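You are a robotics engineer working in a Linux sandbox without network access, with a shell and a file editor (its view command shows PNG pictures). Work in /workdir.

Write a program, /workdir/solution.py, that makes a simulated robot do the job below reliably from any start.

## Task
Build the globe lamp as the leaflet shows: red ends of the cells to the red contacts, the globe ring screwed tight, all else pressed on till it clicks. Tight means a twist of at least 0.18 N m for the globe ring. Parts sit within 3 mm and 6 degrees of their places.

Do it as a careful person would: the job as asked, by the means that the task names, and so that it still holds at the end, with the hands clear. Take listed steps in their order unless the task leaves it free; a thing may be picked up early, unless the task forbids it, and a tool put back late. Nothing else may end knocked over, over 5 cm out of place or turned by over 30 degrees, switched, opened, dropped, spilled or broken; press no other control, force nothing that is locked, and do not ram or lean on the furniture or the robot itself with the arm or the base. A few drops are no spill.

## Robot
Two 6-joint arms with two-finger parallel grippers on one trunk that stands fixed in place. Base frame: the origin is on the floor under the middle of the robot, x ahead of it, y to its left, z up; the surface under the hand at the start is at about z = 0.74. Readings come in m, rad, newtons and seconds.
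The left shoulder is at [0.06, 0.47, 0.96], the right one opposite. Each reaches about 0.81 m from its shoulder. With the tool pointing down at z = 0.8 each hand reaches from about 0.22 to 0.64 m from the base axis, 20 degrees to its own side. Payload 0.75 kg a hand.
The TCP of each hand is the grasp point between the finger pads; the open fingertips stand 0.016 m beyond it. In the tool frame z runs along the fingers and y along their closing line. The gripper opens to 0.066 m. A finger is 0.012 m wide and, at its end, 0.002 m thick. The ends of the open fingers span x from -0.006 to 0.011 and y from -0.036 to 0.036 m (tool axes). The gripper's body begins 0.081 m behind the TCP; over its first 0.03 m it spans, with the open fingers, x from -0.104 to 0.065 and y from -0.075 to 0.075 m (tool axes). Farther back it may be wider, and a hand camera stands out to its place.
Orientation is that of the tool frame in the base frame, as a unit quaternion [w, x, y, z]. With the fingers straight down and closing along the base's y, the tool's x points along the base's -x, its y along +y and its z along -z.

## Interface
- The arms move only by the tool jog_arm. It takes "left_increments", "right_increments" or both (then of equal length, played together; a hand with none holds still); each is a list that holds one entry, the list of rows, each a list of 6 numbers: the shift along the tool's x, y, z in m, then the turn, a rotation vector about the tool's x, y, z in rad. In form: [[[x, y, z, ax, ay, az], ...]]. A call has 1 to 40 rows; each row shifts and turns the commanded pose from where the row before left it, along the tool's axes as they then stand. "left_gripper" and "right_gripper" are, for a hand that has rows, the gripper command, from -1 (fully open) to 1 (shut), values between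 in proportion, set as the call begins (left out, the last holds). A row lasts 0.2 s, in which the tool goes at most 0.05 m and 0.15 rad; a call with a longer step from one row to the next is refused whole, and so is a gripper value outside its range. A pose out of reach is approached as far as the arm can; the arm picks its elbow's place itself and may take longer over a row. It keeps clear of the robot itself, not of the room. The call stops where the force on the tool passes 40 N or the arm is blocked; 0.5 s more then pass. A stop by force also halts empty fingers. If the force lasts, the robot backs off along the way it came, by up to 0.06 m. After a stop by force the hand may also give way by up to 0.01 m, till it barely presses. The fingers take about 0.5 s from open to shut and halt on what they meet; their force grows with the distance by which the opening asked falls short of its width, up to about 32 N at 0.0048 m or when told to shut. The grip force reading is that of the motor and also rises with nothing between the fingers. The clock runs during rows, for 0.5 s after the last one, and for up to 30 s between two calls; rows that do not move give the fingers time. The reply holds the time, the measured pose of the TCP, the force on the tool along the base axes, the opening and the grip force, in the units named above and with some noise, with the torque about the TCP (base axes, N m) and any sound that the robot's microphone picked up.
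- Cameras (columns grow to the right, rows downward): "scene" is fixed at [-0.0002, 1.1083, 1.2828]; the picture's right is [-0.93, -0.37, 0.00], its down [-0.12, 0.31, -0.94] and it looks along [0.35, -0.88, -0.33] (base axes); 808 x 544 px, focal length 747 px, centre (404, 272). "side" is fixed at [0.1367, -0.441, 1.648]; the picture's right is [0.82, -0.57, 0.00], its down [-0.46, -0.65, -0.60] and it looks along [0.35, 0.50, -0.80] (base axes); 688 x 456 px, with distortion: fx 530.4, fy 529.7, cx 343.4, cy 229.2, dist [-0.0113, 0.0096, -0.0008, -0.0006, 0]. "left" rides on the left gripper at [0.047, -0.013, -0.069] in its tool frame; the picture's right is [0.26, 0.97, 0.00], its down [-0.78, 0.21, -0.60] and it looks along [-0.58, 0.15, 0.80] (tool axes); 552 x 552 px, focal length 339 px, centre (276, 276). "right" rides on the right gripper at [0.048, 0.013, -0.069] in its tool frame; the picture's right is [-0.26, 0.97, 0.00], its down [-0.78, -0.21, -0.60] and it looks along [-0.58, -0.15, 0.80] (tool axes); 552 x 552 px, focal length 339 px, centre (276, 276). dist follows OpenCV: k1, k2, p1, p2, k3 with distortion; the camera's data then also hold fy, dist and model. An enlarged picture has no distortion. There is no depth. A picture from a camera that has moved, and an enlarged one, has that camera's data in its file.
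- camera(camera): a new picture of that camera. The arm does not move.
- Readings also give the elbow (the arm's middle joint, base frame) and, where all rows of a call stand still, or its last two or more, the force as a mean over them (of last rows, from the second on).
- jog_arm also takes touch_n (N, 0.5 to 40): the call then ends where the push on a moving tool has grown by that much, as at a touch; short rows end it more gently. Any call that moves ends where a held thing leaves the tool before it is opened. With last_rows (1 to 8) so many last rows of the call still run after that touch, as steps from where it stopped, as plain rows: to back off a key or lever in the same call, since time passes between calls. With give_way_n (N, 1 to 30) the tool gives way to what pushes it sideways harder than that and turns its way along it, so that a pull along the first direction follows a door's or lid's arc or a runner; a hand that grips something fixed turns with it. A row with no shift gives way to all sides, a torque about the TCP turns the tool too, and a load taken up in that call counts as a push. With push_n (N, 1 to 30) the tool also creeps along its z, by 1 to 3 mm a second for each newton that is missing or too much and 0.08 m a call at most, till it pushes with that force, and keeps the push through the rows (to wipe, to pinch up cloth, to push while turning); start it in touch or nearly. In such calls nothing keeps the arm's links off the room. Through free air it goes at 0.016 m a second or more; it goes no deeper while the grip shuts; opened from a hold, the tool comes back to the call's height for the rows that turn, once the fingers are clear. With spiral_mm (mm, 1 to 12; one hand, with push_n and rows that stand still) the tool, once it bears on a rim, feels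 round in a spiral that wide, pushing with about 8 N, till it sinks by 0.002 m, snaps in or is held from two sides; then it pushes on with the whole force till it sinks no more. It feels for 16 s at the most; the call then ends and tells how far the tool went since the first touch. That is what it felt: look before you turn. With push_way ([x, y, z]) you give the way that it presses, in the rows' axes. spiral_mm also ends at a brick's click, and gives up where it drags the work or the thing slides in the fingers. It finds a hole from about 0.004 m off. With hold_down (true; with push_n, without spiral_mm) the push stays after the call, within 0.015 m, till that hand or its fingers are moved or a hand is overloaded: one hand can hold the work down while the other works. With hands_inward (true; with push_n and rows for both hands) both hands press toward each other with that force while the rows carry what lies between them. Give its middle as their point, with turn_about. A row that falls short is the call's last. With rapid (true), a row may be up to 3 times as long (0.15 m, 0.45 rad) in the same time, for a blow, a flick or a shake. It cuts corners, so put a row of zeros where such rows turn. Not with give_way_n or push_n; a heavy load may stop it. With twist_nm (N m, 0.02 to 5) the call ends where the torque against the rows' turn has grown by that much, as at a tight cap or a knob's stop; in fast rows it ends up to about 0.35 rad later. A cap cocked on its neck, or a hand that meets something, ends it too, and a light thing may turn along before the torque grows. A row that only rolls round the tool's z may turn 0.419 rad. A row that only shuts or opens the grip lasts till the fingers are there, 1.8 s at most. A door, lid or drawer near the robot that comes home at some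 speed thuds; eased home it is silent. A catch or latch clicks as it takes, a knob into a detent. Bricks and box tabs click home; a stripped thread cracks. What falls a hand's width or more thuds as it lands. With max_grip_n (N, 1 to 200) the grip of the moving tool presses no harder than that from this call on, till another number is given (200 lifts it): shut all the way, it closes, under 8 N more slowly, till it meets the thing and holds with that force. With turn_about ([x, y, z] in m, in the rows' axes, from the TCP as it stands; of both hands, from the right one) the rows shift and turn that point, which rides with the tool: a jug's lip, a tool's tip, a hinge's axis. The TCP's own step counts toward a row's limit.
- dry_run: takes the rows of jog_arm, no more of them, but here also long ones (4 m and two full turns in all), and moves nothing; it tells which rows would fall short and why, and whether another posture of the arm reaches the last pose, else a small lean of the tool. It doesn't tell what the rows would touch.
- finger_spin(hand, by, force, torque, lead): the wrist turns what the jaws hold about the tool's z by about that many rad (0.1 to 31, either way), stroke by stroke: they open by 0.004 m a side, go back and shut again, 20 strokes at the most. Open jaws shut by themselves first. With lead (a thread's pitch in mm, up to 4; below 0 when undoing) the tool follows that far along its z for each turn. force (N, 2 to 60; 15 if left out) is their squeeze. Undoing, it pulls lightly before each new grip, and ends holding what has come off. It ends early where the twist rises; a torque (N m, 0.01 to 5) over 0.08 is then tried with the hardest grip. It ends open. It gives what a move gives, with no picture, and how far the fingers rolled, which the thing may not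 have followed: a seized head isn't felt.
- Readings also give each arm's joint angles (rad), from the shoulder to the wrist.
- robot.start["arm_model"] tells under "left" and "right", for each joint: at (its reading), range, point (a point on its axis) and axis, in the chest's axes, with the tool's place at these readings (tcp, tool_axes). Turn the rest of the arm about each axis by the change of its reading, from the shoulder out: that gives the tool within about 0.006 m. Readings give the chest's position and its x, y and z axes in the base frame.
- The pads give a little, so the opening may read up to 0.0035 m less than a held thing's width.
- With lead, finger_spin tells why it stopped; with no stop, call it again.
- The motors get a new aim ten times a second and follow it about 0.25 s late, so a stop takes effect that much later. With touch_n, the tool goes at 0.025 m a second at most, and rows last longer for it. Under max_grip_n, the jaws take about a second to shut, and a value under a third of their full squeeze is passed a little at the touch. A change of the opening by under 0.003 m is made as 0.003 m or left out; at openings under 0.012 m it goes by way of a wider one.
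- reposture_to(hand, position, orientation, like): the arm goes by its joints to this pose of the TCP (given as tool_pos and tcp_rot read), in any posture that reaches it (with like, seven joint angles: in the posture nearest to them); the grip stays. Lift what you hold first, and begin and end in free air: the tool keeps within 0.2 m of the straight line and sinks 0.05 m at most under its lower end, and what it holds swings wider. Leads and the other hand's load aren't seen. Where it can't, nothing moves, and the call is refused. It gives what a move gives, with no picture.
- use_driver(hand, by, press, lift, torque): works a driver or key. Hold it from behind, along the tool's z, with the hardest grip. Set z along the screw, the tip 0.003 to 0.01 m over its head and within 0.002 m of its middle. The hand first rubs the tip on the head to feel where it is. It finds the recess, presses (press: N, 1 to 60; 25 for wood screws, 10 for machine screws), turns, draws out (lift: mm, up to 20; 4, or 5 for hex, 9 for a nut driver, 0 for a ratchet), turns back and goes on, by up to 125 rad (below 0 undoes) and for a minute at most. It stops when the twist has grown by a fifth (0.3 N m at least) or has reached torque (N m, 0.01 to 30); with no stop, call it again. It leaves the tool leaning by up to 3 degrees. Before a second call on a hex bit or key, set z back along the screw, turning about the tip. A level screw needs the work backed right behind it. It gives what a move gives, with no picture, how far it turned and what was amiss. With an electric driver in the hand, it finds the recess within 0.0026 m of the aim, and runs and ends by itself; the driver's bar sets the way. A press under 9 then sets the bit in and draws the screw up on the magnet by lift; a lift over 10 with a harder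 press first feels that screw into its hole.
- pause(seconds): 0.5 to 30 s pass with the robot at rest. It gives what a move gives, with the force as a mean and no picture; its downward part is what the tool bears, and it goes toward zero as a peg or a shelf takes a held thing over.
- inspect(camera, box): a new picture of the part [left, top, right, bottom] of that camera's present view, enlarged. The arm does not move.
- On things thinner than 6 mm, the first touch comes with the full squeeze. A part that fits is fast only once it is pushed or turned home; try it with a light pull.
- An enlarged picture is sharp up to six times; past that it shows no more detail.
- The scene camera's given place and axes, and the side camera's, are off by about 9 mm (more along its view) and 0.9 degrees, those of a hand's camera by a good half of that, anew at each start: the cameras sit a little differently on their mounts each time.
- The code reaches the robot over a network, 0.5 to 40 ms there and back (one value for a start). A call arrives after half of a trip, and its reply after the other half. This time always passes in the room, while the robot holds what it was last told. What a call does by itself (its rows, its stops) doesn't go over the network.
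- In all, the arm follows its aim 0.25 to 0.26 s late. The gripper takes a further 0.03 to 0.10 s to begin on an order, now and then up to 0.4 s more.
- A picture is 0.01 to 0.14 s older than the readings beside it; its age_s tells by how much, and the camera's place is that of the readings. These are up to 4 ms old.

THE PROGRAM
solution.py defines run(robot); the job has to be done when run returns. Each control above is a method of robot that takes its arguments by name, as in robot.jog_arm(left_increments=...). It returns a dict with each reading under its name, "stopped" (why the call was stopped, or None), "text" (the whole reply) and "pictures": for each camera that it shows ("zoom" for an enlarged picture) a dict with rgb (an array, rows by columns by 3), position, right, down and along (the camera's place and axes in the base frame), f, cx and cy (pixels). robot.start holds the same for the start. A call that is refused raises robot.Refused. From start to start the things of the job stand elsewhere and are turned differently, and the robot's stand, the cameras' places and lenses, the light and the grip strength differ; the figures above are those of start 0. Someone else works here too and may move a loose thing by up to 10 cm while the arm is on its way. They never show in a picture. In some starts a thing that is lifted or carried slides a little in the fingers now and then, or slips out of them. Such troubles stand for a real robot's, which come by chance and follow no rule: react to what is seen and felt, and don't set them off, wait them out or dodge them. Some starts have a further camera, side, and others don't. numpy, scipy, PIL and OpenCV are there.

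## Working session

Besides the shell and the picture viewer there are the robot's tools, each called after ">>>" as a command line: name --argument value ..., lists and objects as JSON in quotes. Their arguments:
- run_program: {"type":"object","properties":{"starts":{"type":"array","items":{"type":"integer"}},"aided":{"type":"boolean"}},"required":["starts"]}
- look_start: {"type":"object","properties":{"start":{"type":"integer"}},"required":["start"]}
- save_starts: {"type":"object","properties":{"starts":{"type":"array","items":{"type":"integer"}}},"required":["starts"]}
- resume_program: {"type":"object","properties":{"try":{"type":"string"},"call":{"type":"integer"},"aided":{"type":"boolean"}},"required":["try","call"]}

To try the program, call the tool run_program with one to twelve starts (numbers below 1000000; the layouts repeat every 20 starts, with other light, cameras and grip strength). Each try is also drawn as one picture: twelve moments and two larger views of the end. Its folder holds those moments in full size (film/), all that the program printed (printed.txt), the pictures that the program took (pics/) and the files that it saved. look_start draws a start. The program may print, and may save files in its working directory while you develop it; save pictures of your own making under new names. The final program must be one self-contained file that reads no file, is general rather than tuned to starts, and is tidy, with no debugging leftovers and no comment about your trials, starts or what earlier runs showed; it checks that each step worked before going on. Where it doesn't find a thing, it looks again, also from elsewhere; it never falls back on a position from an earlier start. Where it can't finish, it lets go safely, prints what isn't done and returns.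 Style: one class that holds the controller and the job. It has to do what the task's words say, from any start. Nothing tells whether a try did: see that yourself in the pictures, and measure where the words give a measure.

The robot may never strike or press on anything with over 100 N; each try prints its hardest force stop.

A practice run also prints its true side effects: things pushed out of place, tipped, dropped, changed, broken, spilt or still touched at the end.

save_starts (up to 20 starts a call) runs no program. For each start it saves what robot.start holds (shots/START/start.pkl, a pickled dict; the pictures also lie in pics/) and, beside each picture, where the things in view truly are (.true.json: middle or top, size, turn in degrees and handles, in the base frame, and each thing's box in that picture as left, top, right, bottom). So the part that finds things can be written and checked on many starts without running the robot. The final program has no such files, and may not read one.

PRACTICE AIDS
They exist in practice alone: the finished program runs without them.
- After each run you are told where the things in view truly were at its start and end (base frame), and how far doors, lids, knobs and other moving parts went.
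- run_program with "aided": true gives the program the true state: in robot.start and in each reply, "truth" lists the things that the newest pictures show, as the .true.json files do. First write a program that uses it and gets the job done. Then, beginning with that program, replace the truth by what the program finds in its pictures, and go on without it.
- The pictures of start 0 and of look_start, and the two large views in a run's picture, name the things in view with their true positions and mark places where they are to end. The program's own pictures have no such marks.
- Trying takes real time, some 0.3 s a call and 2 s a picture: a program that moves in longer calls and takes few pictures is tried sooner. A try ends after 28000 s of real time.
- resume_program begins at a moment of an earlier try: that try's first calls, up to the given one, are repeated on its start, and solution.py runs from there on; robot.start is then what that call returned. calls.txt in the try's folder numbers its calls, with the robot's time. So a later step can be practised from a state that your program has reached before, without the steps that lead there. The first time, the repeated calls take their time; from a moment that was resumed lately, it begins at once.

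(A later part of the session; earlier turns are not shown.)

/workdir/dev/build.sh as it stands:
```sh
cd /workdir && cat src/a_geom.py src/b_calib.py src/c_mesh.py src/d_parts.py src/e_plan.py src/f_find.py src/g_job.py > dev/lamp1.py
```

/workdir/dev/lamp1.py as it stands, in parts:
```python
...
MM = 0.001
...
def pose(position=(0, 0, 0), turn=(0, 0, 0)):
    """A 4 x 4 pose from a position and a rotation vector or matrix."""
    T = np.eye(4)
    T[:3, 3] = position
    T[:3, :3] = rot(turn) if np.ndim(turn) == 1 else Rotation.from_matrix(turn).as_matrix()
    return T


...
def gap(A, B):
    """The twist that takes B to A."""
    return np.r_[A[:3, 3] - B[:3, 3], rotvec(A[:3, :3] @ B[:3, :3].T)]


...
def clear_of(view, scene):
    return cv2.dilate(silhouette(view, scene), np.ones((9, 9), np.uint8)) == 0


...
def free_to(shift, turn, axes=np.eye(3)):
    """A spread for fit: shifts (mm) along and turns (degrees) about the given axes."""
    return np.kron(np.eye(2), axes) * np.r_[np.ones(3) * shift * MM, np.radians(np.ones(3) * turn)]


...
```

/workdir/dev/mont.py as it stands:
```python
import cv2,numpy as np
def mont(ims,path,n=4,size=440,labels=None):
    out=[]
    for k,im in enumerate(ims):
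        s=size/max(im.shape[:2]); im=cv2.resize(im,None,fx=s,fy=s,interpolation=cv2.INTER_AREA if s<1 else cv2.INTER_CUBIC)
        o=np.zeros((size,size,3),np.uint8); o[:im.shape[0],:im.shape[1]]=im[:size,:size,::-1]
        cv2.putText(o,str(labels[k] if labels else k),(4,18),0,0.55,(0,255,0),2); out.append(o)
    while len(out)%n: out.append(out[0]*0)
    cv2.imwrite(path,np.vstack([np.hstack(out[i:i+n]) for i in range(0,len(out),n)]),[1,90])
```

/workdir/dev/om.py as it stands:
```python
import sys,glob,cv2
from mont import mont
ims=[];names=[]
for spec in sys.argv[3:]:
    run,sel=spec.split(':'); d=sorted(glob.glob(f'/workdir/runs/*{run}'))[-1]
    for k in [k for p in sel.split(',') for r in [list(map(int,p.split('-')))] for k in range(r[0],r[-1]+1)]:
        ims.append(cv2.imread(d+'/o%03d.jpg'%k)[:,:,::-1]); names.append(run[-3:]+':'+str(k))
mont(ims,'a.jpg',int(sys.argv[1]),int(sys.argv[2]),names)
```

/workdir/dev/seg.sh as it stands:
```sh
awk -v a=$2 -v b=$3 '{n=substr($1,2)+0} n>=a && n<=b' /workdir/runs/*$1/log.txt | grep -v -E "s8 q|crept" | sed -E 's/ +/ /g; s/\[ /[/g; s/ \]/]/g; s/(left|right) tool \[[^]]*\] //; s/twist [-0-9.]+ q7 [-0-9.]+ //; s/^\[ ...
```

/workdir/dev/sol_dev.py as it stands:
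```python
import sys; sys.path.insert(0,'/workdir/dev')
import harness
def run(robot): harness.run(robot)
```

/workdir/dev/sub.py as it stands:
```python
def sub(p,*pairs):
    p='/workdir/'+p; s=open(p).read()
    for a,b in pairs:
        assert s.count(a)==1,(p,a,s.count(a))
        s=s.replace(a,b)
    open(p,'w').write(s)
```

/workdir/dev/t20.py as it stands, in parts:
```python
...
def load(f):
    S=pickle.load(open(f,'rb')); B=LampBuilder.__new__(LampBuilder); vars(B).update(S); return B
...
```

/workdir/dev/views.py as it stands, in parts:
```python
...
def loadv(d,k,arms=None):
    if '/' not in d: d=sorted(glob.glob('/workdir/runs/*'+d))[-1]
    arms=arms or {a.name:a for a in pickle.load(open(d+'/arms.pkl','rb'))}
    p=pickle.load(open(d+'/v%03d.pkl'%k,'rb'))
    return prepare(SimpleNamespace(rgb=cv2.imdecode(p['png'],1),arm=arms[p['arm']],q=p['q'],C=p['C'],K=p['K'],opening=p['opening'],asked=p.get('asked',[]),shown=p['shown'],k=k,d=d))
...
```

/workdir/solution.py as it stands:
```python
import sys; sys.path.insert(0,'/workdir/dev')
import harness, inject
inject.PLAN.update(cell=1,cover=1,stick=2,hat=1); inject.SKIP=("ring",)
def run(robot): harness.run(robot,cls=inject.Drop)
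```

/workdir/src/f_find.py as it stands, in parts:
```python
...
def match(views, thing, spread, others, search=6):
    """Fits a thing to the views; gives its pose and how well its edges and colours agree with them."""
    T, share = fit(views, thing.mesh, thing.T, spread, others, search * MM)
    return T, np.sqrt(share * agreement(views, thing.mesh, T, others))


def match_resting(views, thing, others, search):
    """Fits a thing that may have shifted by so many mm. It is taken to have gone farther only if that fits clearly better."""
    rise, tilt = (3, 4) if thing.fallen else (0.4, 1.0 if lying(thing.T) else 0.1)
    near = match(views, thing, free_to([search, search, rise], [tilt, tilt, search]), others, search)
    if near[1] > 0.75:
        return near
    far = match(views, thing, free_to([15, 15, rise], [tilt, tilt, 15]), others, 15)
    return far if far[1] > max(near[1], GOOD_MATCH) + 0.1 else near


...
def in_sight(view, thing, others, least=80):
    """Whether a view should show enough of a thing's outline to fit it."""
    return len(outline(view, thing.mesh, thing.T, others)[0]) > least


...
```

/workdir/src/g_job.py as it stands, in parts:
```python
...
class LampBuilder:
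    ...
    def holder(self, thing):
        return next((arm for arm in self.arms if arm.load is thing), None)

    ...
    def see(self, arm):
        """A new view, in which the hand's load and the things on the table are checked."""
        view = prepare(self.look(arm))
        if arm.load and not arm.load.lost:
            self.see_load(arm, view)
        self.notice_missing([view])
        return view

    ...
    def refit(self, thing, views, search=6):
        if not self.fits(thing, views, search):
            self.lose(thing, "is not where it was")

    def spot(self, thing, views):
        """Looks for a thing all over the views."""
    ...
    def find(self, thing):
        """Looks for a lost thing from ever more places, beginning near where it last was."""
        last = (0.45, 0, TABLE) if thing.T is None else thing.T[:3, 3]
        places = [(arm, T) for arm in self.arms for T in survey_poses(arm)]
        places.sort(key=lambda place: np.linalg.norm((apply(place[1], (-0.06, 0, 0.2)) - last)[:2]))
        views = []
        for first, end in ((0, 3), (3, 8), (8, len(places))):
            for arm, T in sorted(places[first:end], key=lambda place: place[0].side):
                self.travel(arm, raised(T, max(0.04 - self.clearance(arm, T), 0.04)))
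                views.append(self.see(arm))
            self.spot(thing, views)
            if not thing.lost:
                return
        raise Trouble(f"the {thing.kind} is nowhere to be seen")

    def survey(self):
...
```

```bash
cd /workdir/dev; cat views.py; python3 - <<'E'
from sub import sub
sub('src/f_find.py',('''    far = match(views, thing, free_to([15, 15, rise], [tilt, tilt, 15]), others, 15)
''','''    far = max((match(views, SimpleNamespace(mesh=thing.mesh, T=thing.T @ pose(X * along * MM)),
                     free_to([15, 15, rise], [tilt, tilt, 15]), others, 15)
               for along in ((0, -25, 25, -50, 50) if thing.kind == "base" else (0,))), key=lambda found: found[1])
'''))
sub('src/g_job.py',('''                views.append(self.see(arm))
            self.spot(thing, views)
''','''                views.append(self.see(arm))
            of_base = [view for view in views if in_sight(view, self.base, [], 140)] if not self.base.lost else []
            if of_base and not self.holder(self.base):
                self.refit(self.base, of_base[-3:])
            self.spot(thing, views)
'''))
E
sh build.sh
cat > t29.py <<'E'
from views import *
import re
for run in sys.argv[1:]:
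    d='/workdir/runs/'+run
    arms={a.name:a for a in pickle.load(open(d+'/arms.pkl','rb'))}
    for f in sorted(glob.glob(d+'/v*.pkl')):
        p=pickle.load(open(f,'rb')); k=int(f[-7:-4])
        for a in p['asked']:
            if a[0]=='base' and a[5]!=15 and a[7]<0.75:
                v=loadv(d,k,arms)
                for b in p['asked']:
                    if b[0]=='held': v.free&=clear_of(v,[(b[2],b[6])])
                t=SimpleNamespace(kind='base',mesh=a[1],T=a[2],fallen=False); t0=time.time()
                T,q=match_resting([v],t,a[4],a[5])
                print(run,k,'was q %.2f now %.2f'%(a[7],q),(gap(T,a[2])[:3]*1000).round(1),'%.1fs'%(time.time()-t0),flush=True)
E
python3 t29.py 039_start83 $(cd ../runs; ls -d 03[5-7]_start*)
```

```text
from lamp1 import *
import pickle,glob,time,sys
np.set_printoptions(precision=1,suppress=True,linewidth=200)
def dgap(A,C): d=gap(A,C); return '%s %s'%(d[:3]*1000,np.degrees(d[3:]))
def loadv(d,k,arms=None):
    if '/' not in d: d=sorted(glob.glob('/workdir/runs/*'+d))[-1]
    arms=arms or {a.name:a for a in pickle.load(open(d+'/arms.pkl','rb'))}
    p=pickle.load(open(d+'/v%03d.pkl'%k,'rb'))
    return prepare(SimpleNamespace(rgb=cv2.imdecode(p['png'],1),arm=arms[p['arm']],q=p['q'],C=p['C'],K=p['K'],opening=p['opening'],asked=p.get('asked',[]),shown=p['shown'],k=k,d=d))
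def allv(pat):
    for d in sorted(glob.glob('/workdir/runs/'+pat)):
        arms={a.name:a for a in pickle.load(open(d+'/arms.pkl','rb'))}
        for f in sorted(glob.glob(d+'/v*.pkl'))[24:]: yield loadv(d,int(f[-7:-4]),arms)
def held_in(v): return [a for a in v.asked if a[0]!='base' and a[5]==2 and any(b[0]==a[0] and b[5]==8 for b in v.asked)]
039_start83 39 was q 0.74 now 0.72 [-0.6  0.5  0.1] 1.8s
039_start83 40 was q 0.66 now 0.67 [-0.1  0.2 -0.2] 1.7s
039_start83 58 was q 0.50 now 0.80 [-0.7 26.2 -0.5] 2.1s
039_start83 59 was q 0.44 now 0.72 [-0.3 28.8  0.2] 2.2s
039_start83 60 was q 0.47 now 0.79 [-0.3 28.6 -0.4] 2.1s
039_start83 69 was q 0.20 now 0.20 [-0.1  0.2 -0.1] 2.7s
039_start83 110 was q 0.16 now 0.12 [-8.5 -5.1 -0.1] 2.0s
035_start61 59 was q 0.73 now 0.71 [-0.6  0.7  0. ] 3.2s
035_start61 60 was q 0.66 now 0.66 [-0.6  0.4  0.1] 3.7s
035_start68 39 was q 0.72 now 0.70 [-0.2 -0.5 -0.5] 1.8s
035_start68 40 was q 0.70 now 0.69 [ 0.2  0.2 -0.3] 1.9s
035_start68 41 was q 0.69 now 0.68 [-0.6  0.  -0.4] 2.1s
035_start68 60 was q 0.66 now 0.65 [-0.2 -0.3 -0.3] 3.7s
035_start68 67 was q 0.64 now 0.63 [ 0.4 -0.2 -0.3] 3.8s
035_start79 70 was q 0.70 now 0.70 [ 0.1 -1.5  0.1] 7.6s
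035_start80 25 was q 0.34 now 0.89 [-27.3  39.1  -0.4] 1.9s
035_start80 43 was q 0.67 now 0.68 [ 0.2 -0.2  0.8] 2.1s
035_start80 44 was q 0.65 now 0.66 [-0.   0.2  0.5] 2.1s
035_start81 39 was q 0.70 now 0.69 [-1.  -0.4 -0.4] 1.8s
035_start81 40 was q 0.66 now 0.66 [-0.1  0.1 -0.5] 1.9s
035_start81 41 was q 0.73 now 0.74 [ 0.4 -0.5 -0.5] 2.0s
035_start81 61 was q 0.74 now 0.74 [-0.2  0.4 -0.1] 3.8s
036_start82 92 was q 0.62 now 0.62 [-5.  -5.7 -0.4] 9.5s
036_start82 93 was q 0.59 now 0.60 [-0.2  0.1 -0.4] 9.4s
036_start82 94 was q 0.67 now 0.67 [ 1.1 -0.2 -0.3] 9.1s
036_start82 95 was q 0.55 now 0.54 [-0.7  0.6 -0.5] 9.7s
036_start83 40 was q 0.73 now 0.73 [ 0.2 -0.1 -0.4] 3.0s
036_start85 61 was q 0.62 now 0.62 [-5.   1.9 -0.3] 1.7s
036_start85 62 was q 0.33 now 0.33 [-0.2  0.4 -0.2] 1.7s
036_start85 66 was q 0.42 now 0.42 [ 0.   1.4 -0.1] 2.4s
036_start85 75 was q 0.60 now 0.59 [-0.9  2.  -0. ] 1.8s
036_start85 76 was q 0.41 now 0.41 [ 0.2 -0.1 -0.2] 1.8s
036_start85 80 was q 0.43 now 0.43 [-0.6  0.7 -0. ] 2.2s
036_start85 84 was q 0.47 now 0.45 [ 1.   0.6 -0. ] 2.1s
036_start85 85 was q 0.38 now 0.40 [-0.2  0.2 -0.1] 2.0s
036_start85 89 was q 0.40 now 0.40 [-0.3  0.9  0.1] 2.4s
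036_start85 93 was q 0.49 now 0.48 [-0.3  0.5  0.1] 2.3s
036_start85 94 was q 0.44 now 0.43 [0.1 0.5 0. ] 2.2s
036_start86 25 was q 0.20 now 0.21 [-3.4 -4.8  0. ] 1.9s
037_start85 60 was q 0.68 now 0.68 [-0.5 -0.8 -0.4] 3.3s
037_start88 76 was q 0.59 now 0.60 [-0.  -0.1 -0.2] 3.2s
037_start89 25 was q 0.45 now 0.80 [ 39.6 -23.2  -0. ] 2.0s
037_start89 57 was q 0.69 now 0.70 [-1.1 -0.9  0.4] 6.8s
037_start90 66 was q 0.59 now 0.89 [ -2.1 -17.3   0. ] 5.5s
037_start90 67 was q 0.63 now 0.89 [ -1.2 -15.7   0.1] 6.3s
037_start90 68 was q 0.67 now 0.88 [ -0.9 -15.1   0.3] 6.5s
037_start90 69 was q 0.68 now 0.88 [ -0.4 -14.3   0. ] 6.6s
037_start90 76 was q 0.73 now 0.74 [ -0.9 -13.5   0.5] 8.6s
037_start90 78 was q 0.74 now 0.74 [0.1 0.1 0.4] 10.9s
```

```bash
cd /workdir/runs; grep -c "meet the robot" */log.txt | grep -v ":0"; grep -h "meet the robot" 039_start83/log.txt | cut -c1-260 | head -5; grep -l "out of reach" 0[23]*/log.txt; cd ../dev; sh seg.sh 039_start84 349 372 | cut -c1-230
```

```text
036_start82/log.txt:1
039_start83/log.txt:4
[181 395]    ** jog_arm {'left hand out of reach, approached as far as the arm can': "row 2 (row 2: the arm would meet the robot's body; short by 0.008 m and 0.017 rad)"}
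[182 396]    ** jog_arm {'left hand out of reach, approached as far as the arm can': "row 2 (row 2: the arm would meet the robot's body; short by 0.007 m and 0.017 rad)"}
[183 396]    ** jog_arm {'left hand out of reach, approached as far as the arm can': "row 2 (row 2: the arm would meet the robot's body; short by 0.008 m and 0.017 rad)"}
[237 479]    ** jog_arm {'left hand out of reach, approached as far as the arm can': "row 1 (row 1: the arm would meet the robot's body; short by 0.004 m and 0.0 rad)"}
036_start82/log.txt
039_start83/log.txt
349 spot stick 3 [443.5 -93.9 16.5] tilt 99.4 yaw -37.6
349 TRUTH light stick [461. -105. 13.] tilt 101 found middle [460. -107. 13.]
349 PICK stick right cost 3.8 w 17 lean 42>60 [443.5 -93.9 16.5] tilt 99.4 yaw -37.6 -> [284. 28.5 30.2] tilt 0.0 yaw 131.3
353 match stick pic [86] s6 q 0.92 col 0.85 [0.1 -0.5 -0.4] [0.1 3.1 0.6]
355 match stick pic [87] s2 q 0.91 col 0.85 [-1.2 1. -1.9] [0.5 -2.1 -0.3]
365 settle 8 [3.8 -1.2 3.] [0.3 -0.8 -0.6]
366 ** jog_arm {'stopped in row 1 (right hand)': 'the force on the tool passed its limit at 54 N (the readings are from after the stop); the
366 shut F [12. 6.7 -1.4] open 19.6
368 held stick pic [88] q 0.80 [0.9 0.5 -6.6] [0.5 0.5 0.6] slid 7.1 swung -1
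368 INSERT stick right lean 61 [284. 28.5 30.2] tilt 0.0 yaw 146.3
371 held stick pic [89] q 0.31 [-14.1 9.3 29.1] [28.9 46.7 -1.4] slid 17.3 swung 54
371 LOSE stick is not seen in the fingers
371 SAY Trouble: the stick is not seen in the fingers
372 shut F [-15.3 -17. 4.4] open 0.0
```

```bash
cd /workdir; cp dev/sol_dev.py solution.py
```

```text
(no output)
```

>>> run_program --starts '[92,93,94,95,96,97]'

```text
start 92: the program ran to its end; ended at 921 s after 473 calls; force stops 0; side effects: none; picture: runs/040_start92/film.png
truly, at the start (base frame, m): lamp base middle [0.462, -0.068, 0.761], turned 130.0 degrees; lamp globe middle [0.587, 0.069, 0.78], turned 30.0 degrees; lamp cell middle [0.387, -0.27, 0.757], turned -60.0 degrees; lamp cell middle [0.425, -0.248, 0.757], turned -60.0 degrees; cell cover middle [0.479, -0.436, 0.759], turned 113.0 degrees; light stick middle [0.531, 0.301, 0.753], turned -18.0 degrees; globe ring middle [0.441, 0.204, 0.749], turned 179.0 degrees; lamp hat middle [0.617, 0.161, 0.756], turned -86.0 degrees; cell rest middle [0.405, -0.259, 0.746], turned -60.0 degrees; wooden ring middle [0.461, 0.115, 0.745], turned -94.0 degrees
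truly, at the end (base frame, m): lamp base middle [0.317, -0.079, 0.761], turned -88.0 degrees; lamp globe middle [0.315, -0.029, 0.817], turned -17.0 degrees; lamp cell middle [0.302, -0.117, 0.776], turned -88.0 degrees; lamp cell middle [0.336, -0.116, 0.776], turned -88.0 degrees; cell cover middle [0.319, -0.116, 0.784], turned -88.0 degrees; light stick middle [0.315, -0.028, 0.791], turned 91.0 degrees; globe ring middle [0.315, -0.029, 0.779], turned 129.0 degrees; lamp hat middle [0.315, -0.029, 0.865], turned -91.0 degrees; cell rest middle [0.405, -0.259, 0.746], turned -60.0 degrees
Trouble: the globe is not where it was
The lamp is built.
calls 473 pics 92 real 1386 cpu 200 rss 457

start 93: the program ran to its end; ended at 942 s after 510 calls; force stops 2, the hardest at 40 N; side effects: none; picture: runs/040_start93/film.png
truly, at the start (base frame, m): lamp base middle [0.546, 0.041, 0.761], turned -98.0 degrees; lamp globe middle [0.639, 0.365, 0.78], turned 78.0 degrees; lamp cell middle [0.394, -0.151, 0.757], turned -68.0 degrees; lamp cell middle [0.435, -0.135, 0.757], turned -68.0 degrees; cell cover middle [0.517, -0.365, 0.759], turned -68.0 degrees; light stick middle [0.649, -0.035, 0.753], turned -50.0 degrees; globe ring middle [0.365, 0.16, 0.749], turned 13.0 degrees; lamp hat middle [0.424, 0.018, 0.756], turned -63.0 degrees; cell rest middle [0.413, -0.144, 0.746], turned -68.0 degrees; wooden ring middle [0.449, 0.205, 0.745], turned -86.0 degrees
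truly, at the end (base frame, m): lamp base middle [0.313, 0.003, 0.761], turned -82.0 degrees; lamp globe middle [0.308, 0.053, 0.817], turned 36.0 degrees; lamp cell middle [0.303, -0.037, 0.776], turned -83.0 degrees; lamp cell middle [0.336, -0.032, 0.776], turned -82.0 degrees; cell cover middle [0.319, -0.035, 0.784], turned 98.0 degrees; light stick middle [0.307, 0.053, 0.79], turned -65.0 degrees; globe ring middle [0.307, 0.053, 0.779], turned -22.0 degrees; lamp hat middle [0.308, 0.053, 0.865], turned -81.0 degrees; wooden ring middle [0.449, 0.205, 0.745], turned -86.0 degrees
Trouble: stopped in row 9 (left hand): the force on the tool passed its limit at 40 N (the readings are from after the stop); the commanded pose is now the measured one
Trouble: stopped in row 6 (left hand): the force on the tool passed its limit at 40 N (the readings are from after the stop); the commanded pose is now the measured one
Trouble: the stick doesn't enter its seat
The lamp is built.
calls 510 pics 101 real 1443 cpu 207 rss 457

start 94: the program ran to its end; ended at 834 s after 425 calls; force stops 0; side effects: none; picture: runs/040_start94/film.png
truly, at the start (base frame, m): lamp base middle [0.49, 0.049, 0.761], turned -97.0 degrees; lamp globe middle [0.57, 0.252, 0.78], turned 41.0 degrees; lamp cell middle [0.331, -0.064, 0.757], turned -126.0 degrees; lamp cell middle [0.367, -0.09, 0.757], turned -126.0 degrees; cell cover middle [0.566, -0.159, 0.759], turned 92.0 degrees; light stick middle [0.336, 0.314, 0.753], turned -100.0 degrees; globe ring middle [0.335, 0.145, 0.749], turned 41.0 degrees; lamp hat middle [0.507, 0.394, 0.756], turned 121.0 degrees; cell rest middle [0.348, -0.076, 0.746], turned -126.0 degrees; wooden ring middle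 [0.433, 0.22, 0.745], turned -91.0 degrees
truly, at the end (base frame, m): lamp base middle [0.332, 0.047, 0.761], turned -173.0 degrees; lamp globe middle [0.382, 0.052, 0.817], turned 15.0 degrees; lamp cell middle [0.293, 0.058, 0.777], turned -173.0 degrees; lamp cell middle [0.297, 0.024, 0.776], turned -174.0 degrees; cell cover middle [0.295, 0.041, 0.784], turned -173.0 degrees; light stick middle [0.382, 0.053, 0.791], turned 76.0 degrees; globe ring middle [0.382, 0.052, 0.779], turned 20.0 degrees; lamp hat middle [0.382, 0.052, 0.865], turned 9.0 degrees; wooden ring middle [0.433, 0.22, 0.745], turned -91.0 degrees
Trouble: the ring is not where it was
The lamp is built.
calls 425 pics 87 real 1308 cpu 202 rss 457

start 95: the program ran to its end; ended at 978 s after 516 calls; force stops 0; side effects: none; picture: runs/040_start95/film.png
truly, at the start (base frame, m): lamp base middle [0.354, -0.076, 0.761], turned -113.0 degrees; lamp globe middle [0.519, -0.242, 0.78], turned 125.0 degrees; lamp cell middle [0.366, -0.303, 0.757], turned -110.0 degrees; lamp cell middle [0.408, -0.318, 0.757], turned -110.0 degrees; cell cover middle [0.45, -0.455, 0.759], turned 104.0 degrees; light stick middle [0.611, 0.017, 0.753], turned -34.0 degrees; globe ring middle [0.538, 0.133, 0.749], turned 157.0 degrees; lamp hat middle [0.64, -0.074, 0.756], turned -96.0 degrees; wooden ring middle [0.462, -0.039, 0.745], turned -101.0 degrees; cell rest middle [0.385, -0.31, 0.746], turned -110.0 degrees
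truly, at the end (base frame, m): lamp base middle [0.308, -0.08, 0.761], turned -85.0 degrees; lamp globe middle [0.305, -0.03, 0.817], turned 177.0 degrees; lamp cell middle [0.295, -0.119, 0.777], turned -86.0 degrees; lamp cell middle [0.329, -0.116, 0.776], turned -86.0 degrees; cell cover middle [0.312, -0.118, 0.784], turned -85.0 degrees; light stick middle [0.304, -0.03, 0.79], turned 73.0 degrees; globe ring middle [0.304, -0.03, 0.779], turned 129.0 degrees; lamp hat middle [0.305, -0.03, 0.865], turned -84.0 degrees; cell rest middle [0.386, -0.31, 0.746], turned -110.0 degrees
Trouble: the cell slipped out of the fingers
Trouble: the stick is not seen in the fingers
The lamp is built.
calls 516 pics 107 real 1490 cpu 213 rss 457

start 96: the program ran to its end; ended at 793 s after 426 calls; force stops 0; side effects: none; picture: runs/040_start96/film.png
truly, at the start (base frame, m): lamp base middle [0.474, 0.028, 0.761], turned 11.0 degrees; lamp globe middle [0.567, 0.374, 0.78], turned -60.0 degrees; lamp cell middle [0.484, -0.115, 0.757], turned -63.0 degrees; lamp cell middle [0.524, -0.096, 0.757], turned -63.0 degrees; cell cover middle [0.491, -0.235, 0.759], turned -152.0 degrees; light stick middle [0.619, 0.083, 0.753], turned 58.0 degrees; globe ring middle [0.406, 0.331, 0.749], turned 50.0 degrees; lamp hat middle [0.592, 0.258, 0.756], turned -116.0 degrees; wooden ring middle [0.409, 0.235, 0.745], turned -84.0 degrees; cell rest middle [0.502, -0.106, 0.746], turned -63.0 degrees
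truly, at the end (base frame, m): lamp base middle [0.306, 0.012, 0.761], turned -88.0 degrees; lamp globe middle [0.305, 0.062, 0.817], turned -104.0 degrees; lamp cell middle [0.324, -0.026, 0.776], turned -89.0 degrees; lamp cell middle [0.29, -0.027, 0.776], turned -88.0 degrees; cell cover middle [0.307, -0.026, 0.784], turned -87.0 degrees; light stick middle [0.305, 0.062, 0.791], turned 87.0 degrees; globe ring middle [0.305, 0.062, 0.779], turned 27.0 degrees; lamp hat middle [0.305, 0.062, 0.865], turned -87.0 degrees; wooden ring middle [0.409, 0.235, 0.745], turned -84.0 degrees
The lamp is built.
calls 426 pics 83 real 1263 cpu 179 rss 457

start 97: the program ran to its end; ended at 893 s after 466 calls; force stops 0; side effects: none; picture: runs/040_start97/film.png
truly, at the start (base frame, m): lamp base middle [0.413, 0.118, 0.761], turned -172.0 degrees; lamp globe middle [0.589, 0.261, 0.78], turned 176.0 degrees; lamp cell middle [0.514, -0.073, 0.757], turned -65.0 degrees; lamp cell middle [0.553, -0.054, 0.757], turned -65.0 degrees; cell cover middle [0.382, -0.042, 0.759], turned -17.0 degrees; light stick middle [0.499, 0.51, 0.753], turned 112.0 degrees; globe ring middle [0.509, 0.329, 0.749], turned 12.0 degrees; lamp hat middle [0.384, 0.458, 0.756], turned 91.0 degrees; cell rest middle [0.532, -0.064, 0.746], turned -65.0 degrees; wooden ring middle [0.429, 0.31, 0.745], turned -79.0 degrees
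truly, at the end (base frame, m): lamp base middle [0.31, 0.054, 0.761], turned -112.0 degrees; lamp globe middle [0.33, 0.099, 0.817], turned 142.0 degrees; lamp cell middle [0.312, 0.012, 0.776], turned -112.0 degrees; lamp cell middle [0.281, 0.025, 0.776], turned -112.0 degrees; cell cover middle [0.296, 0.018, 0.784], turned 68.0 degrees; light stick middle [0.329, 0.1, 0.791], turned 36.0 degrees; globe ring middle [0.33, 0.1, 0.779], turned -28.0 degrees; lamp hat middle [0.33, 0.099, 0.865], turned 65.0 degrees; wooden ring middle [0.429, 0.31, 0.745], turned -79.0 degrees
Trouble: the base is not where it was
The lamp is built.
calls 466 pics 87 real 1419 cpu 218 rss 482
```

```bash
cd /workdir/dev; grep -n -E "PICK stick|INSERT stick|SET_DOWN stick|PICK globe|force on the tool|SAY" ../runs/040_start93/log.txt | cut -c1-200; echo; grep -n -E "PICK stick|INSERT stick|SET_DOWN stick|PICK globe|force on the tool|SAY|held stick" ../runs/040_start95/log.txt | cut -c1-200
```

```text
39:[68 174]    ** jog_arm {'stopped in row 9 (left hand)': 'the force on the tool passed its limit at 40 N (the readings are from after the stop); the commanded pose is now the measured one'}
40:[68 179] SAY Trouble: stopped in row 9 (left hand): the force on the tool passed its limit at 40 N (the readings are from after the stop); the commanded pose is now the measured one
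42:[69 179]    ** jog_arm {'stopped in row 6 (left hand)': 'the force on the tool passed its limit at 40 N (the readings are from after the stop); the commanded pose is now the measured one'}
43:[69 181] SAY Trouble: stopped in row 6 (left hand): the force on the tool passed its limit at 40 N (the readings are from after the stop); the commanded pose is now the measured one
148:[217 387] PICK stick right cost 11.2 w 52 lean 52>52 [646.5 -13.8  16.5] tilt 100.2 yaw -89.7 -> [ 610.  -125.    16.2] tilt 100.6 yaw -120.0
156:[228 404] SET_DOWN stick right lean 52 [ 610.  -125.    16.2] tilt 100.6 yaw -120.0
161:[236 420] PICK stick right cost 3.1 w 17 lean 48>53 [ 608.9 -119.2   16.5] tilt 100.7 yaw -119.5 -> [314.9  54.9  29.6] tilt 0.0 yaw 119.2
168:[247 440] INSERT stick right lean 53 [314.9  54.9  29.6] tilt 0.0 yaw 119.2
192:[280 492] SAY Trouble: the stick doesn't enter its seat
193:[280 492] INSERT stick right lean 50 [310.1  55.9  30.3] tilt 0.0 yaw 121.7
226:[323 548] PICK globe left cost 0.4 w 42 lean 16>16 [635.5 365.9   0.3] tilt 0.2 yaw 1.9 -> [306.5  53.3  36.4] tilt 0.1 yaw -42.6
451:[510 942] SAY The lamp is built.

74:[119 233] SAY Trouble: the cell slipped out of the fingers
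142:[197 346] PICK stick left cost 7.1 w 33 lean 35>32 [595.8  32.1  16.9] tilt 99.9 yaw -51.7 -> [460.  225.   16.2] tilt 100.6 yaw 60.0
150:[213 371]      held stick pic [58] q 0.87 [ 0.6 -0.5  0.2] [-0.5 -0.2 -1. ] slid 0.8 swung 1
151:[213 371] SET_DOWN stick left lean 30 [460.  225.   16.2] tilt 100.6 yaw 60.0
153:[215 381]      held stick pic [59] q 0.87 [-0.  -0.1  0.1] [-0.4 -0.1 -0.2] slid 0.8 swung 1
156:[221 389] PICK stick left cost 2.7 w 17 lean 40>61 [472.6 215.   16.7] tilt 100.9 yaw 66.6 -> [309.2 -24.9  30. ] tilt 0.0 yaw -119.0
164:[235 408]      held stick pic [63] q 0.77 [-0.4  0.4 -1.4] [ 0.7 -0.4 -0.6] slid 1.1 swung 1
165:[235 408] INSERT stick left lean 60 [309.2 -24.9  30. ] tilt 0.0 yaw -119.0
167:[238 419]      held stick pic [64] q 0.47 [3.7 6.2 2.8] [ 0.6 -2.2  0.1] slid 6.4 swung -1
170:[241 431]      held stick pic [65] q 0.48 [-1.  -1.3 -0.9] [1.  1.1 0.2] slid 4.4 swung -1
176:[253 448]      held stick pic [66] q 0.34 [-3.5 -5.3  1.6] [-8.6  6.3 -0.1] slid 4.1 swung 9
178:[253 448] SAY Trouble: the stick is not seen in the fingers
180:[254 452] SET_DOWN stick left lean 40 [472.6 215.1  17.2] tilt 101.8 yaw 66.8
184:[263 472] PICK stick left cost 2.9 w 17 lean 48>54 [467.7 213.5  17.3] tilt 102.1 yaw 62.3 -> [309.1 -24.6  30. ] tilt 0.2 yaw -119.1
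192:[274 491]      held stick pic [71] q 0.67 [ 0.1 -0.1 -0.2] [ 0.9 -0.7  0. ] slid 0.3 swung -1
193:[274 491] INSERT stick left lean 54 [309.1 -24.6  30. ] tilt 0.2 yaw -119.1
195:[277 504]      held stick pic [72] q 0.76 [-0.3 -0.2 -0.6] [ 0.6 -0.1 -0.1] slid 0.7 swung -1
198:[280 510]      held stick pic [73] q 0.76 [ 0.1  0.  -0.8] [ 0.8 -0.8  0. ] slid 1.7 swung 1
216:[297 532] PICK globe right cost 0.0 w 42 lean 0>0 [ 515.6 -242.3    0.2] tilt 0.1 yaw -46.0 -> [300.8 -28.1  36.8] tilt 0.0 yaw -10.6
449:[516 978] SAY The lamp is built.
```

```bash
cd /workdir/dev; sh seg.sh 040_start93 50 78 | cut -c1-200; echo; sh seg.sh 040_start93 247 300 | cut -c1-170; echo; sh seg.sh 040_start95 235 256 | cut -c1-170; python3 om.py 4 400 040_start95:63-66
```

```text
51 spot base 24 [543.7 40.9 0.1] tilt 0.3 yaw -98.4
51 spot cover 24 [514.6 -364.8 -0.1] tilt 0.8 yaw 112.0
51 spot globe 24 [635.5 365.9 0.3] tilt 0.2 yaw 1.9
51 spot hat 24 [420.9 17.6 0.1] tilt 0.3 yaw -64.0
51 spot cell 24 [432.4 -135.1 17.] tilt 90.1 yaw -68.4
51 spot cell 24 [391.5 -151.3 16.9] tilt 90.0 yaw -68.5
51 spot ring 24 [362.4 160.3 0.4] tilt 0.2 yaw -8.2
51 spot stick 24 [646.5 -13.8 16.5] tilt 100.2 yaw -89.7
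51 spot wooden ring 24 [446.2 205.1 -0.1] tilt 0.4 yaw 98.9
52 ========== mount ('cell', 0) checkpoint 52
52 PICK base left cost 6.2 w 48 lean 16>16 [543.7 40.9 0.1] tilt 0.3 yaw -98.4 -> [310. 0. 0.] tilt 0.0 yaw -90.0
56 match base pic [25] s6 q 0.11 col 0.26 [3.4 -7.9 -0.] [-0. 0. -4.2]
56 PICK base left cost 6.8 w 48 lean 16>16 [594.3 72.8 -0.5] tilt 0.1 yaw -97.1 -> [310. 0. 0.] tilt 0.0 yaw -90.0
59 match base pic [26] s6 q 0.87 col 0.92 [-0.8 0.2 -0.4] [0. -0. 0.]
61 match base pic [27] s2 q 0.83 col 0.92 [-0.2 0.2 -0.4] [0. 0. 0.]
64 settle 1 [-0.6 -0. -0.5] [-0. 0.3 0.2]
65 shut F [-3.2 1.6 2.4] open 49.1
67 held base pic [28] q 0.81 [0.8 0.2 1.2] [-0.6 -1.6 -0.3] slid 1.0 swung 2
67 SET_DOWN base left lean 14 [310. 0. 0.] tilt 0.0 yaw -90.0
68 ** jog_arm {'stopped in row 9 (left hand)': 'the force on the tool passed its limit at 40 N (the readings are from after the stop); the c
68 SAY Trouble: stopped in row 9 (left hand): the force on the tool passed its limit at 40 N (the readings are from after the stop); the com
68 SET_DOWN base left lean 14 [310. 0. 0.] tilt 0.0 yaw -90.0
69 ** jog_arm {'stopped in row 6 (left hand)': 'the force on the tool passed its limit at 40 N (the readings are from after the stop); the c
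69 SAY Trouble: stopped in row 6 (left hand): the force on the tool passed its limit at 40 N (the readings are from after the stop); the com
70 shut F [-25.5 18.2 -4.4] open 49.1
70 SET_DOWN base left lean 14 [593.4 73.2 -0.4] tilt 0.0 yaw -97.1
78 match base pic [30] s6 q 0.86 col 0.93 [2.8 2.7 -0.2] [0. 0. -0.9]
78 PICK base left cost 6.8 w 48 lean 16>16 [596.2 75.9 -0.2] tilt 0.0 yaw -98.0 -> [310. 0. 0.] tilt 0.0 yaw -90.0

247 held stick pic [63] q 0.91 [0.2 0.3 0.1] [-0. -0.2 0.1] slid 0.4 swung 0
247 INSERT stick right lean 53 [314.9 54.9 29.6] tilt 0.0 yaw 119.2
250 held stick pic [64] q 0.88 [-0.3 0.1 -0.8] [-0.6 -0.3 0.1] slid 1.4 swung 1
252 held stick pic [65] q 0.87 [0. -0.1 -0.4] [-0.4 -0.3 0.1] slid 1.8 swung 1
254 held stick pic [66] q 0.91 [0.1 -0.1 0.4] [0.2 0.2 0.] slid 1.4 swung 1
254 match base pic [65, 66] s6 q 0.73 col 0.90 [-2.6 1. 0.3] [0. 0. 2.5]
257 held stick pic [67] q 0.78 [-0.1 0. 0.] [0.1 0.2 0.1] slid 1.3 swung 1
264 settle 6 [-0.4 -0.2 0.] [-0.1 0.5 0.4]
264 bear 34 F [-3.5 -3.1 -4.7] open 15.6 [-0.4 -0.2 7.] [-0.1 0.5 0.4]
265 . F [0.8 -0.4 3.5] open 15.6 [0.2 1.4 3.9] [0.1 -0.1 0.2]
266 . F [0.5 1.7 4.5] open 15.6 [-0. 1.3 3.4] [-0. -0.1 0.2]
267 . F [-3.1 -1.3 4.7] open 15.6 [-0.5 0.2 3.2] [-0.4 0.5 -0.]
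268 . F [-8.1 -9.3 9.7] open 15.6 [-0.3 0.1 3.2] [-0.2 0.1 0.3]
269 . F [-8.8 -6.5 17.1] open 15.6 [-0.2 -0. 2.9] [-0.6 -1. 1.3]
270 . F [10.5 14.7 -0.1] open 15.6 [0.2 -2. 3.2] [-0.5 -1.5 1.]
271 . F [8.4 14.9 6.6] open 15.6 [1.7 -4.9 3.4] [-0.9 -3. 1.6]
272 . F [-4.4 -4.7 21.1] open 15.8 [3.1 -3.4 2.9] [-0.1 -0.7 -0.2]
273 . F [-2.8 0. 24.9] open 15.6 [3.4 -3.2 2.7] [-0.2 -1. -0.]
274 . F [1.7 -1.1 26.7] open 15.6 [3.4 -3.2 2.7] [-0.2 -1.2 0.]
275 . F [-2.7 -1.3 29.7] open 16.1 [3.5 -4.3 -0.1] [-0.7 -2.6 0.8]
276 . F [-9.8 -12. 31.9] open 15.6 [3.5 -4.3 -0.4] [-0.6 -2.1 0.6]
277 . F [-7.1 -5.8 35.8] open 15.7 [3.5 -4.9 -1.2] [-0.6 -2.4 0.9]
278 OFFER -1.2 
279 held stick pic [68] q 0.79 [-0.9 1.4 5.1] [3.6 1.8 0.2] slid 4.0 swung -3
280 SAY Trouble: the stick doesn't enter its seat
280 INSERT stick right lean 50 [310.1 55.9 30.3] tilt 0.0 yaw 121.7
282 held stick pic [69] q 0.88 [0.1 -0. 0.2] [0.1 0.1 0.] slid 4.1 swung -3
284 held stick pic [70] q 0.88 [0.1 -0. 0.] [-0. -0.1 0.1] slid 4.1 swung -3
286 held stick pic [71] q 0.91 [0. -0. -0.1] [-0.1 -0.1 -0.] slid 4.1 swung -3
286 match base pic [70, 71] s6 q 0.72 col 0.87 [-0.8 -0.8 0.3] [0. 0. 0.3]
289 held stick pic [72] q 0.81 [-0.1 0.1 0.1] [0.1 0.3 -0.] slid 4.1 swung -3
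298 settle 8 [-1.8 2. 3.2] [0. 0.4 0.1]
298 bear 34 F [-7.4 -7.7 12.6] open 15.6 [-1.8 2. 10.2] [0. 0.4 0.1]
299 . F [-11.3 -8.5 13.6] open 15.7 [-1.3 1.5 9.7] [0. 0.4 0.1]
300 . F [-9.6 -5.6 11.5] open 15.7 [-1.2 1. 8.8] [-0.2 0.4 -0.]

235 held stick pic [63] q 0.77 [-0.4 0.4 -1.4] [0.7 -0.4 -0.6] slid 1.1 swung 1
235 INSERT stick left lean 60 [309.2 -24.9 30.] tilt 0.0 yaw -119.0
238 held stick pic [64] q 0.47 [3.7 6.2 2.8] [0.6 -2.2 0.1] slid 6.4 swung -1
238 match base pic [64] s6 q 0.67 col 0.47 [-0.2 -0.5 0.2] [-0. -0. -0.4]
241 held stick pic [65] q 0.48 [-1. -1.3 -0.9] [1. 1.1 0.2] slid 4.4 swung -1
241 match base pic [65] s2 q 0.77 col 0.81 [-0. 0.7 0.1] [-0.2 0.1 0.2]
250 settle 8 [1.5 0.5 0.] [-0.5 0.2 -0.1]
250 bear 34 F [3.5 12.5 19.] open 15.7 [1.5 0.5 7.] [-0.5 0.2 -0.1]
251 OFFER 7.0 
253 held stick pic [66] q 0.34 [-3.5 -5.3 1.6] [-8.6 6.3 -0.1] slid 4.1 swung 9
253 LOSE stick is not seen in the fingers
253 SAY Trouble: the stick is not seen in the fingers
254 shut F [11.1 -10.5 -9.6] open 15.7
254 SET_DOWN stick left lean 40 [472.6 215.1 17.2] tilt 101.8 yaw 66.8
```

View /workdir/dev/a.jpg

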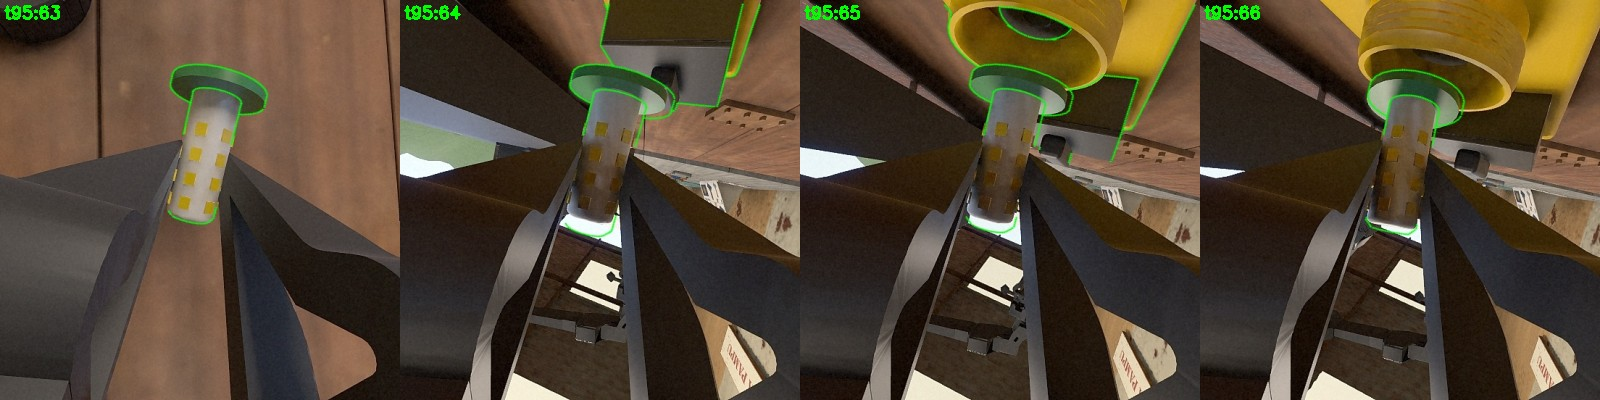

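```bash
cd /workdir/dev; python3 om.py 5 320 040_start93:63-69 040_start95:71-73
```

```text
(no output)
```

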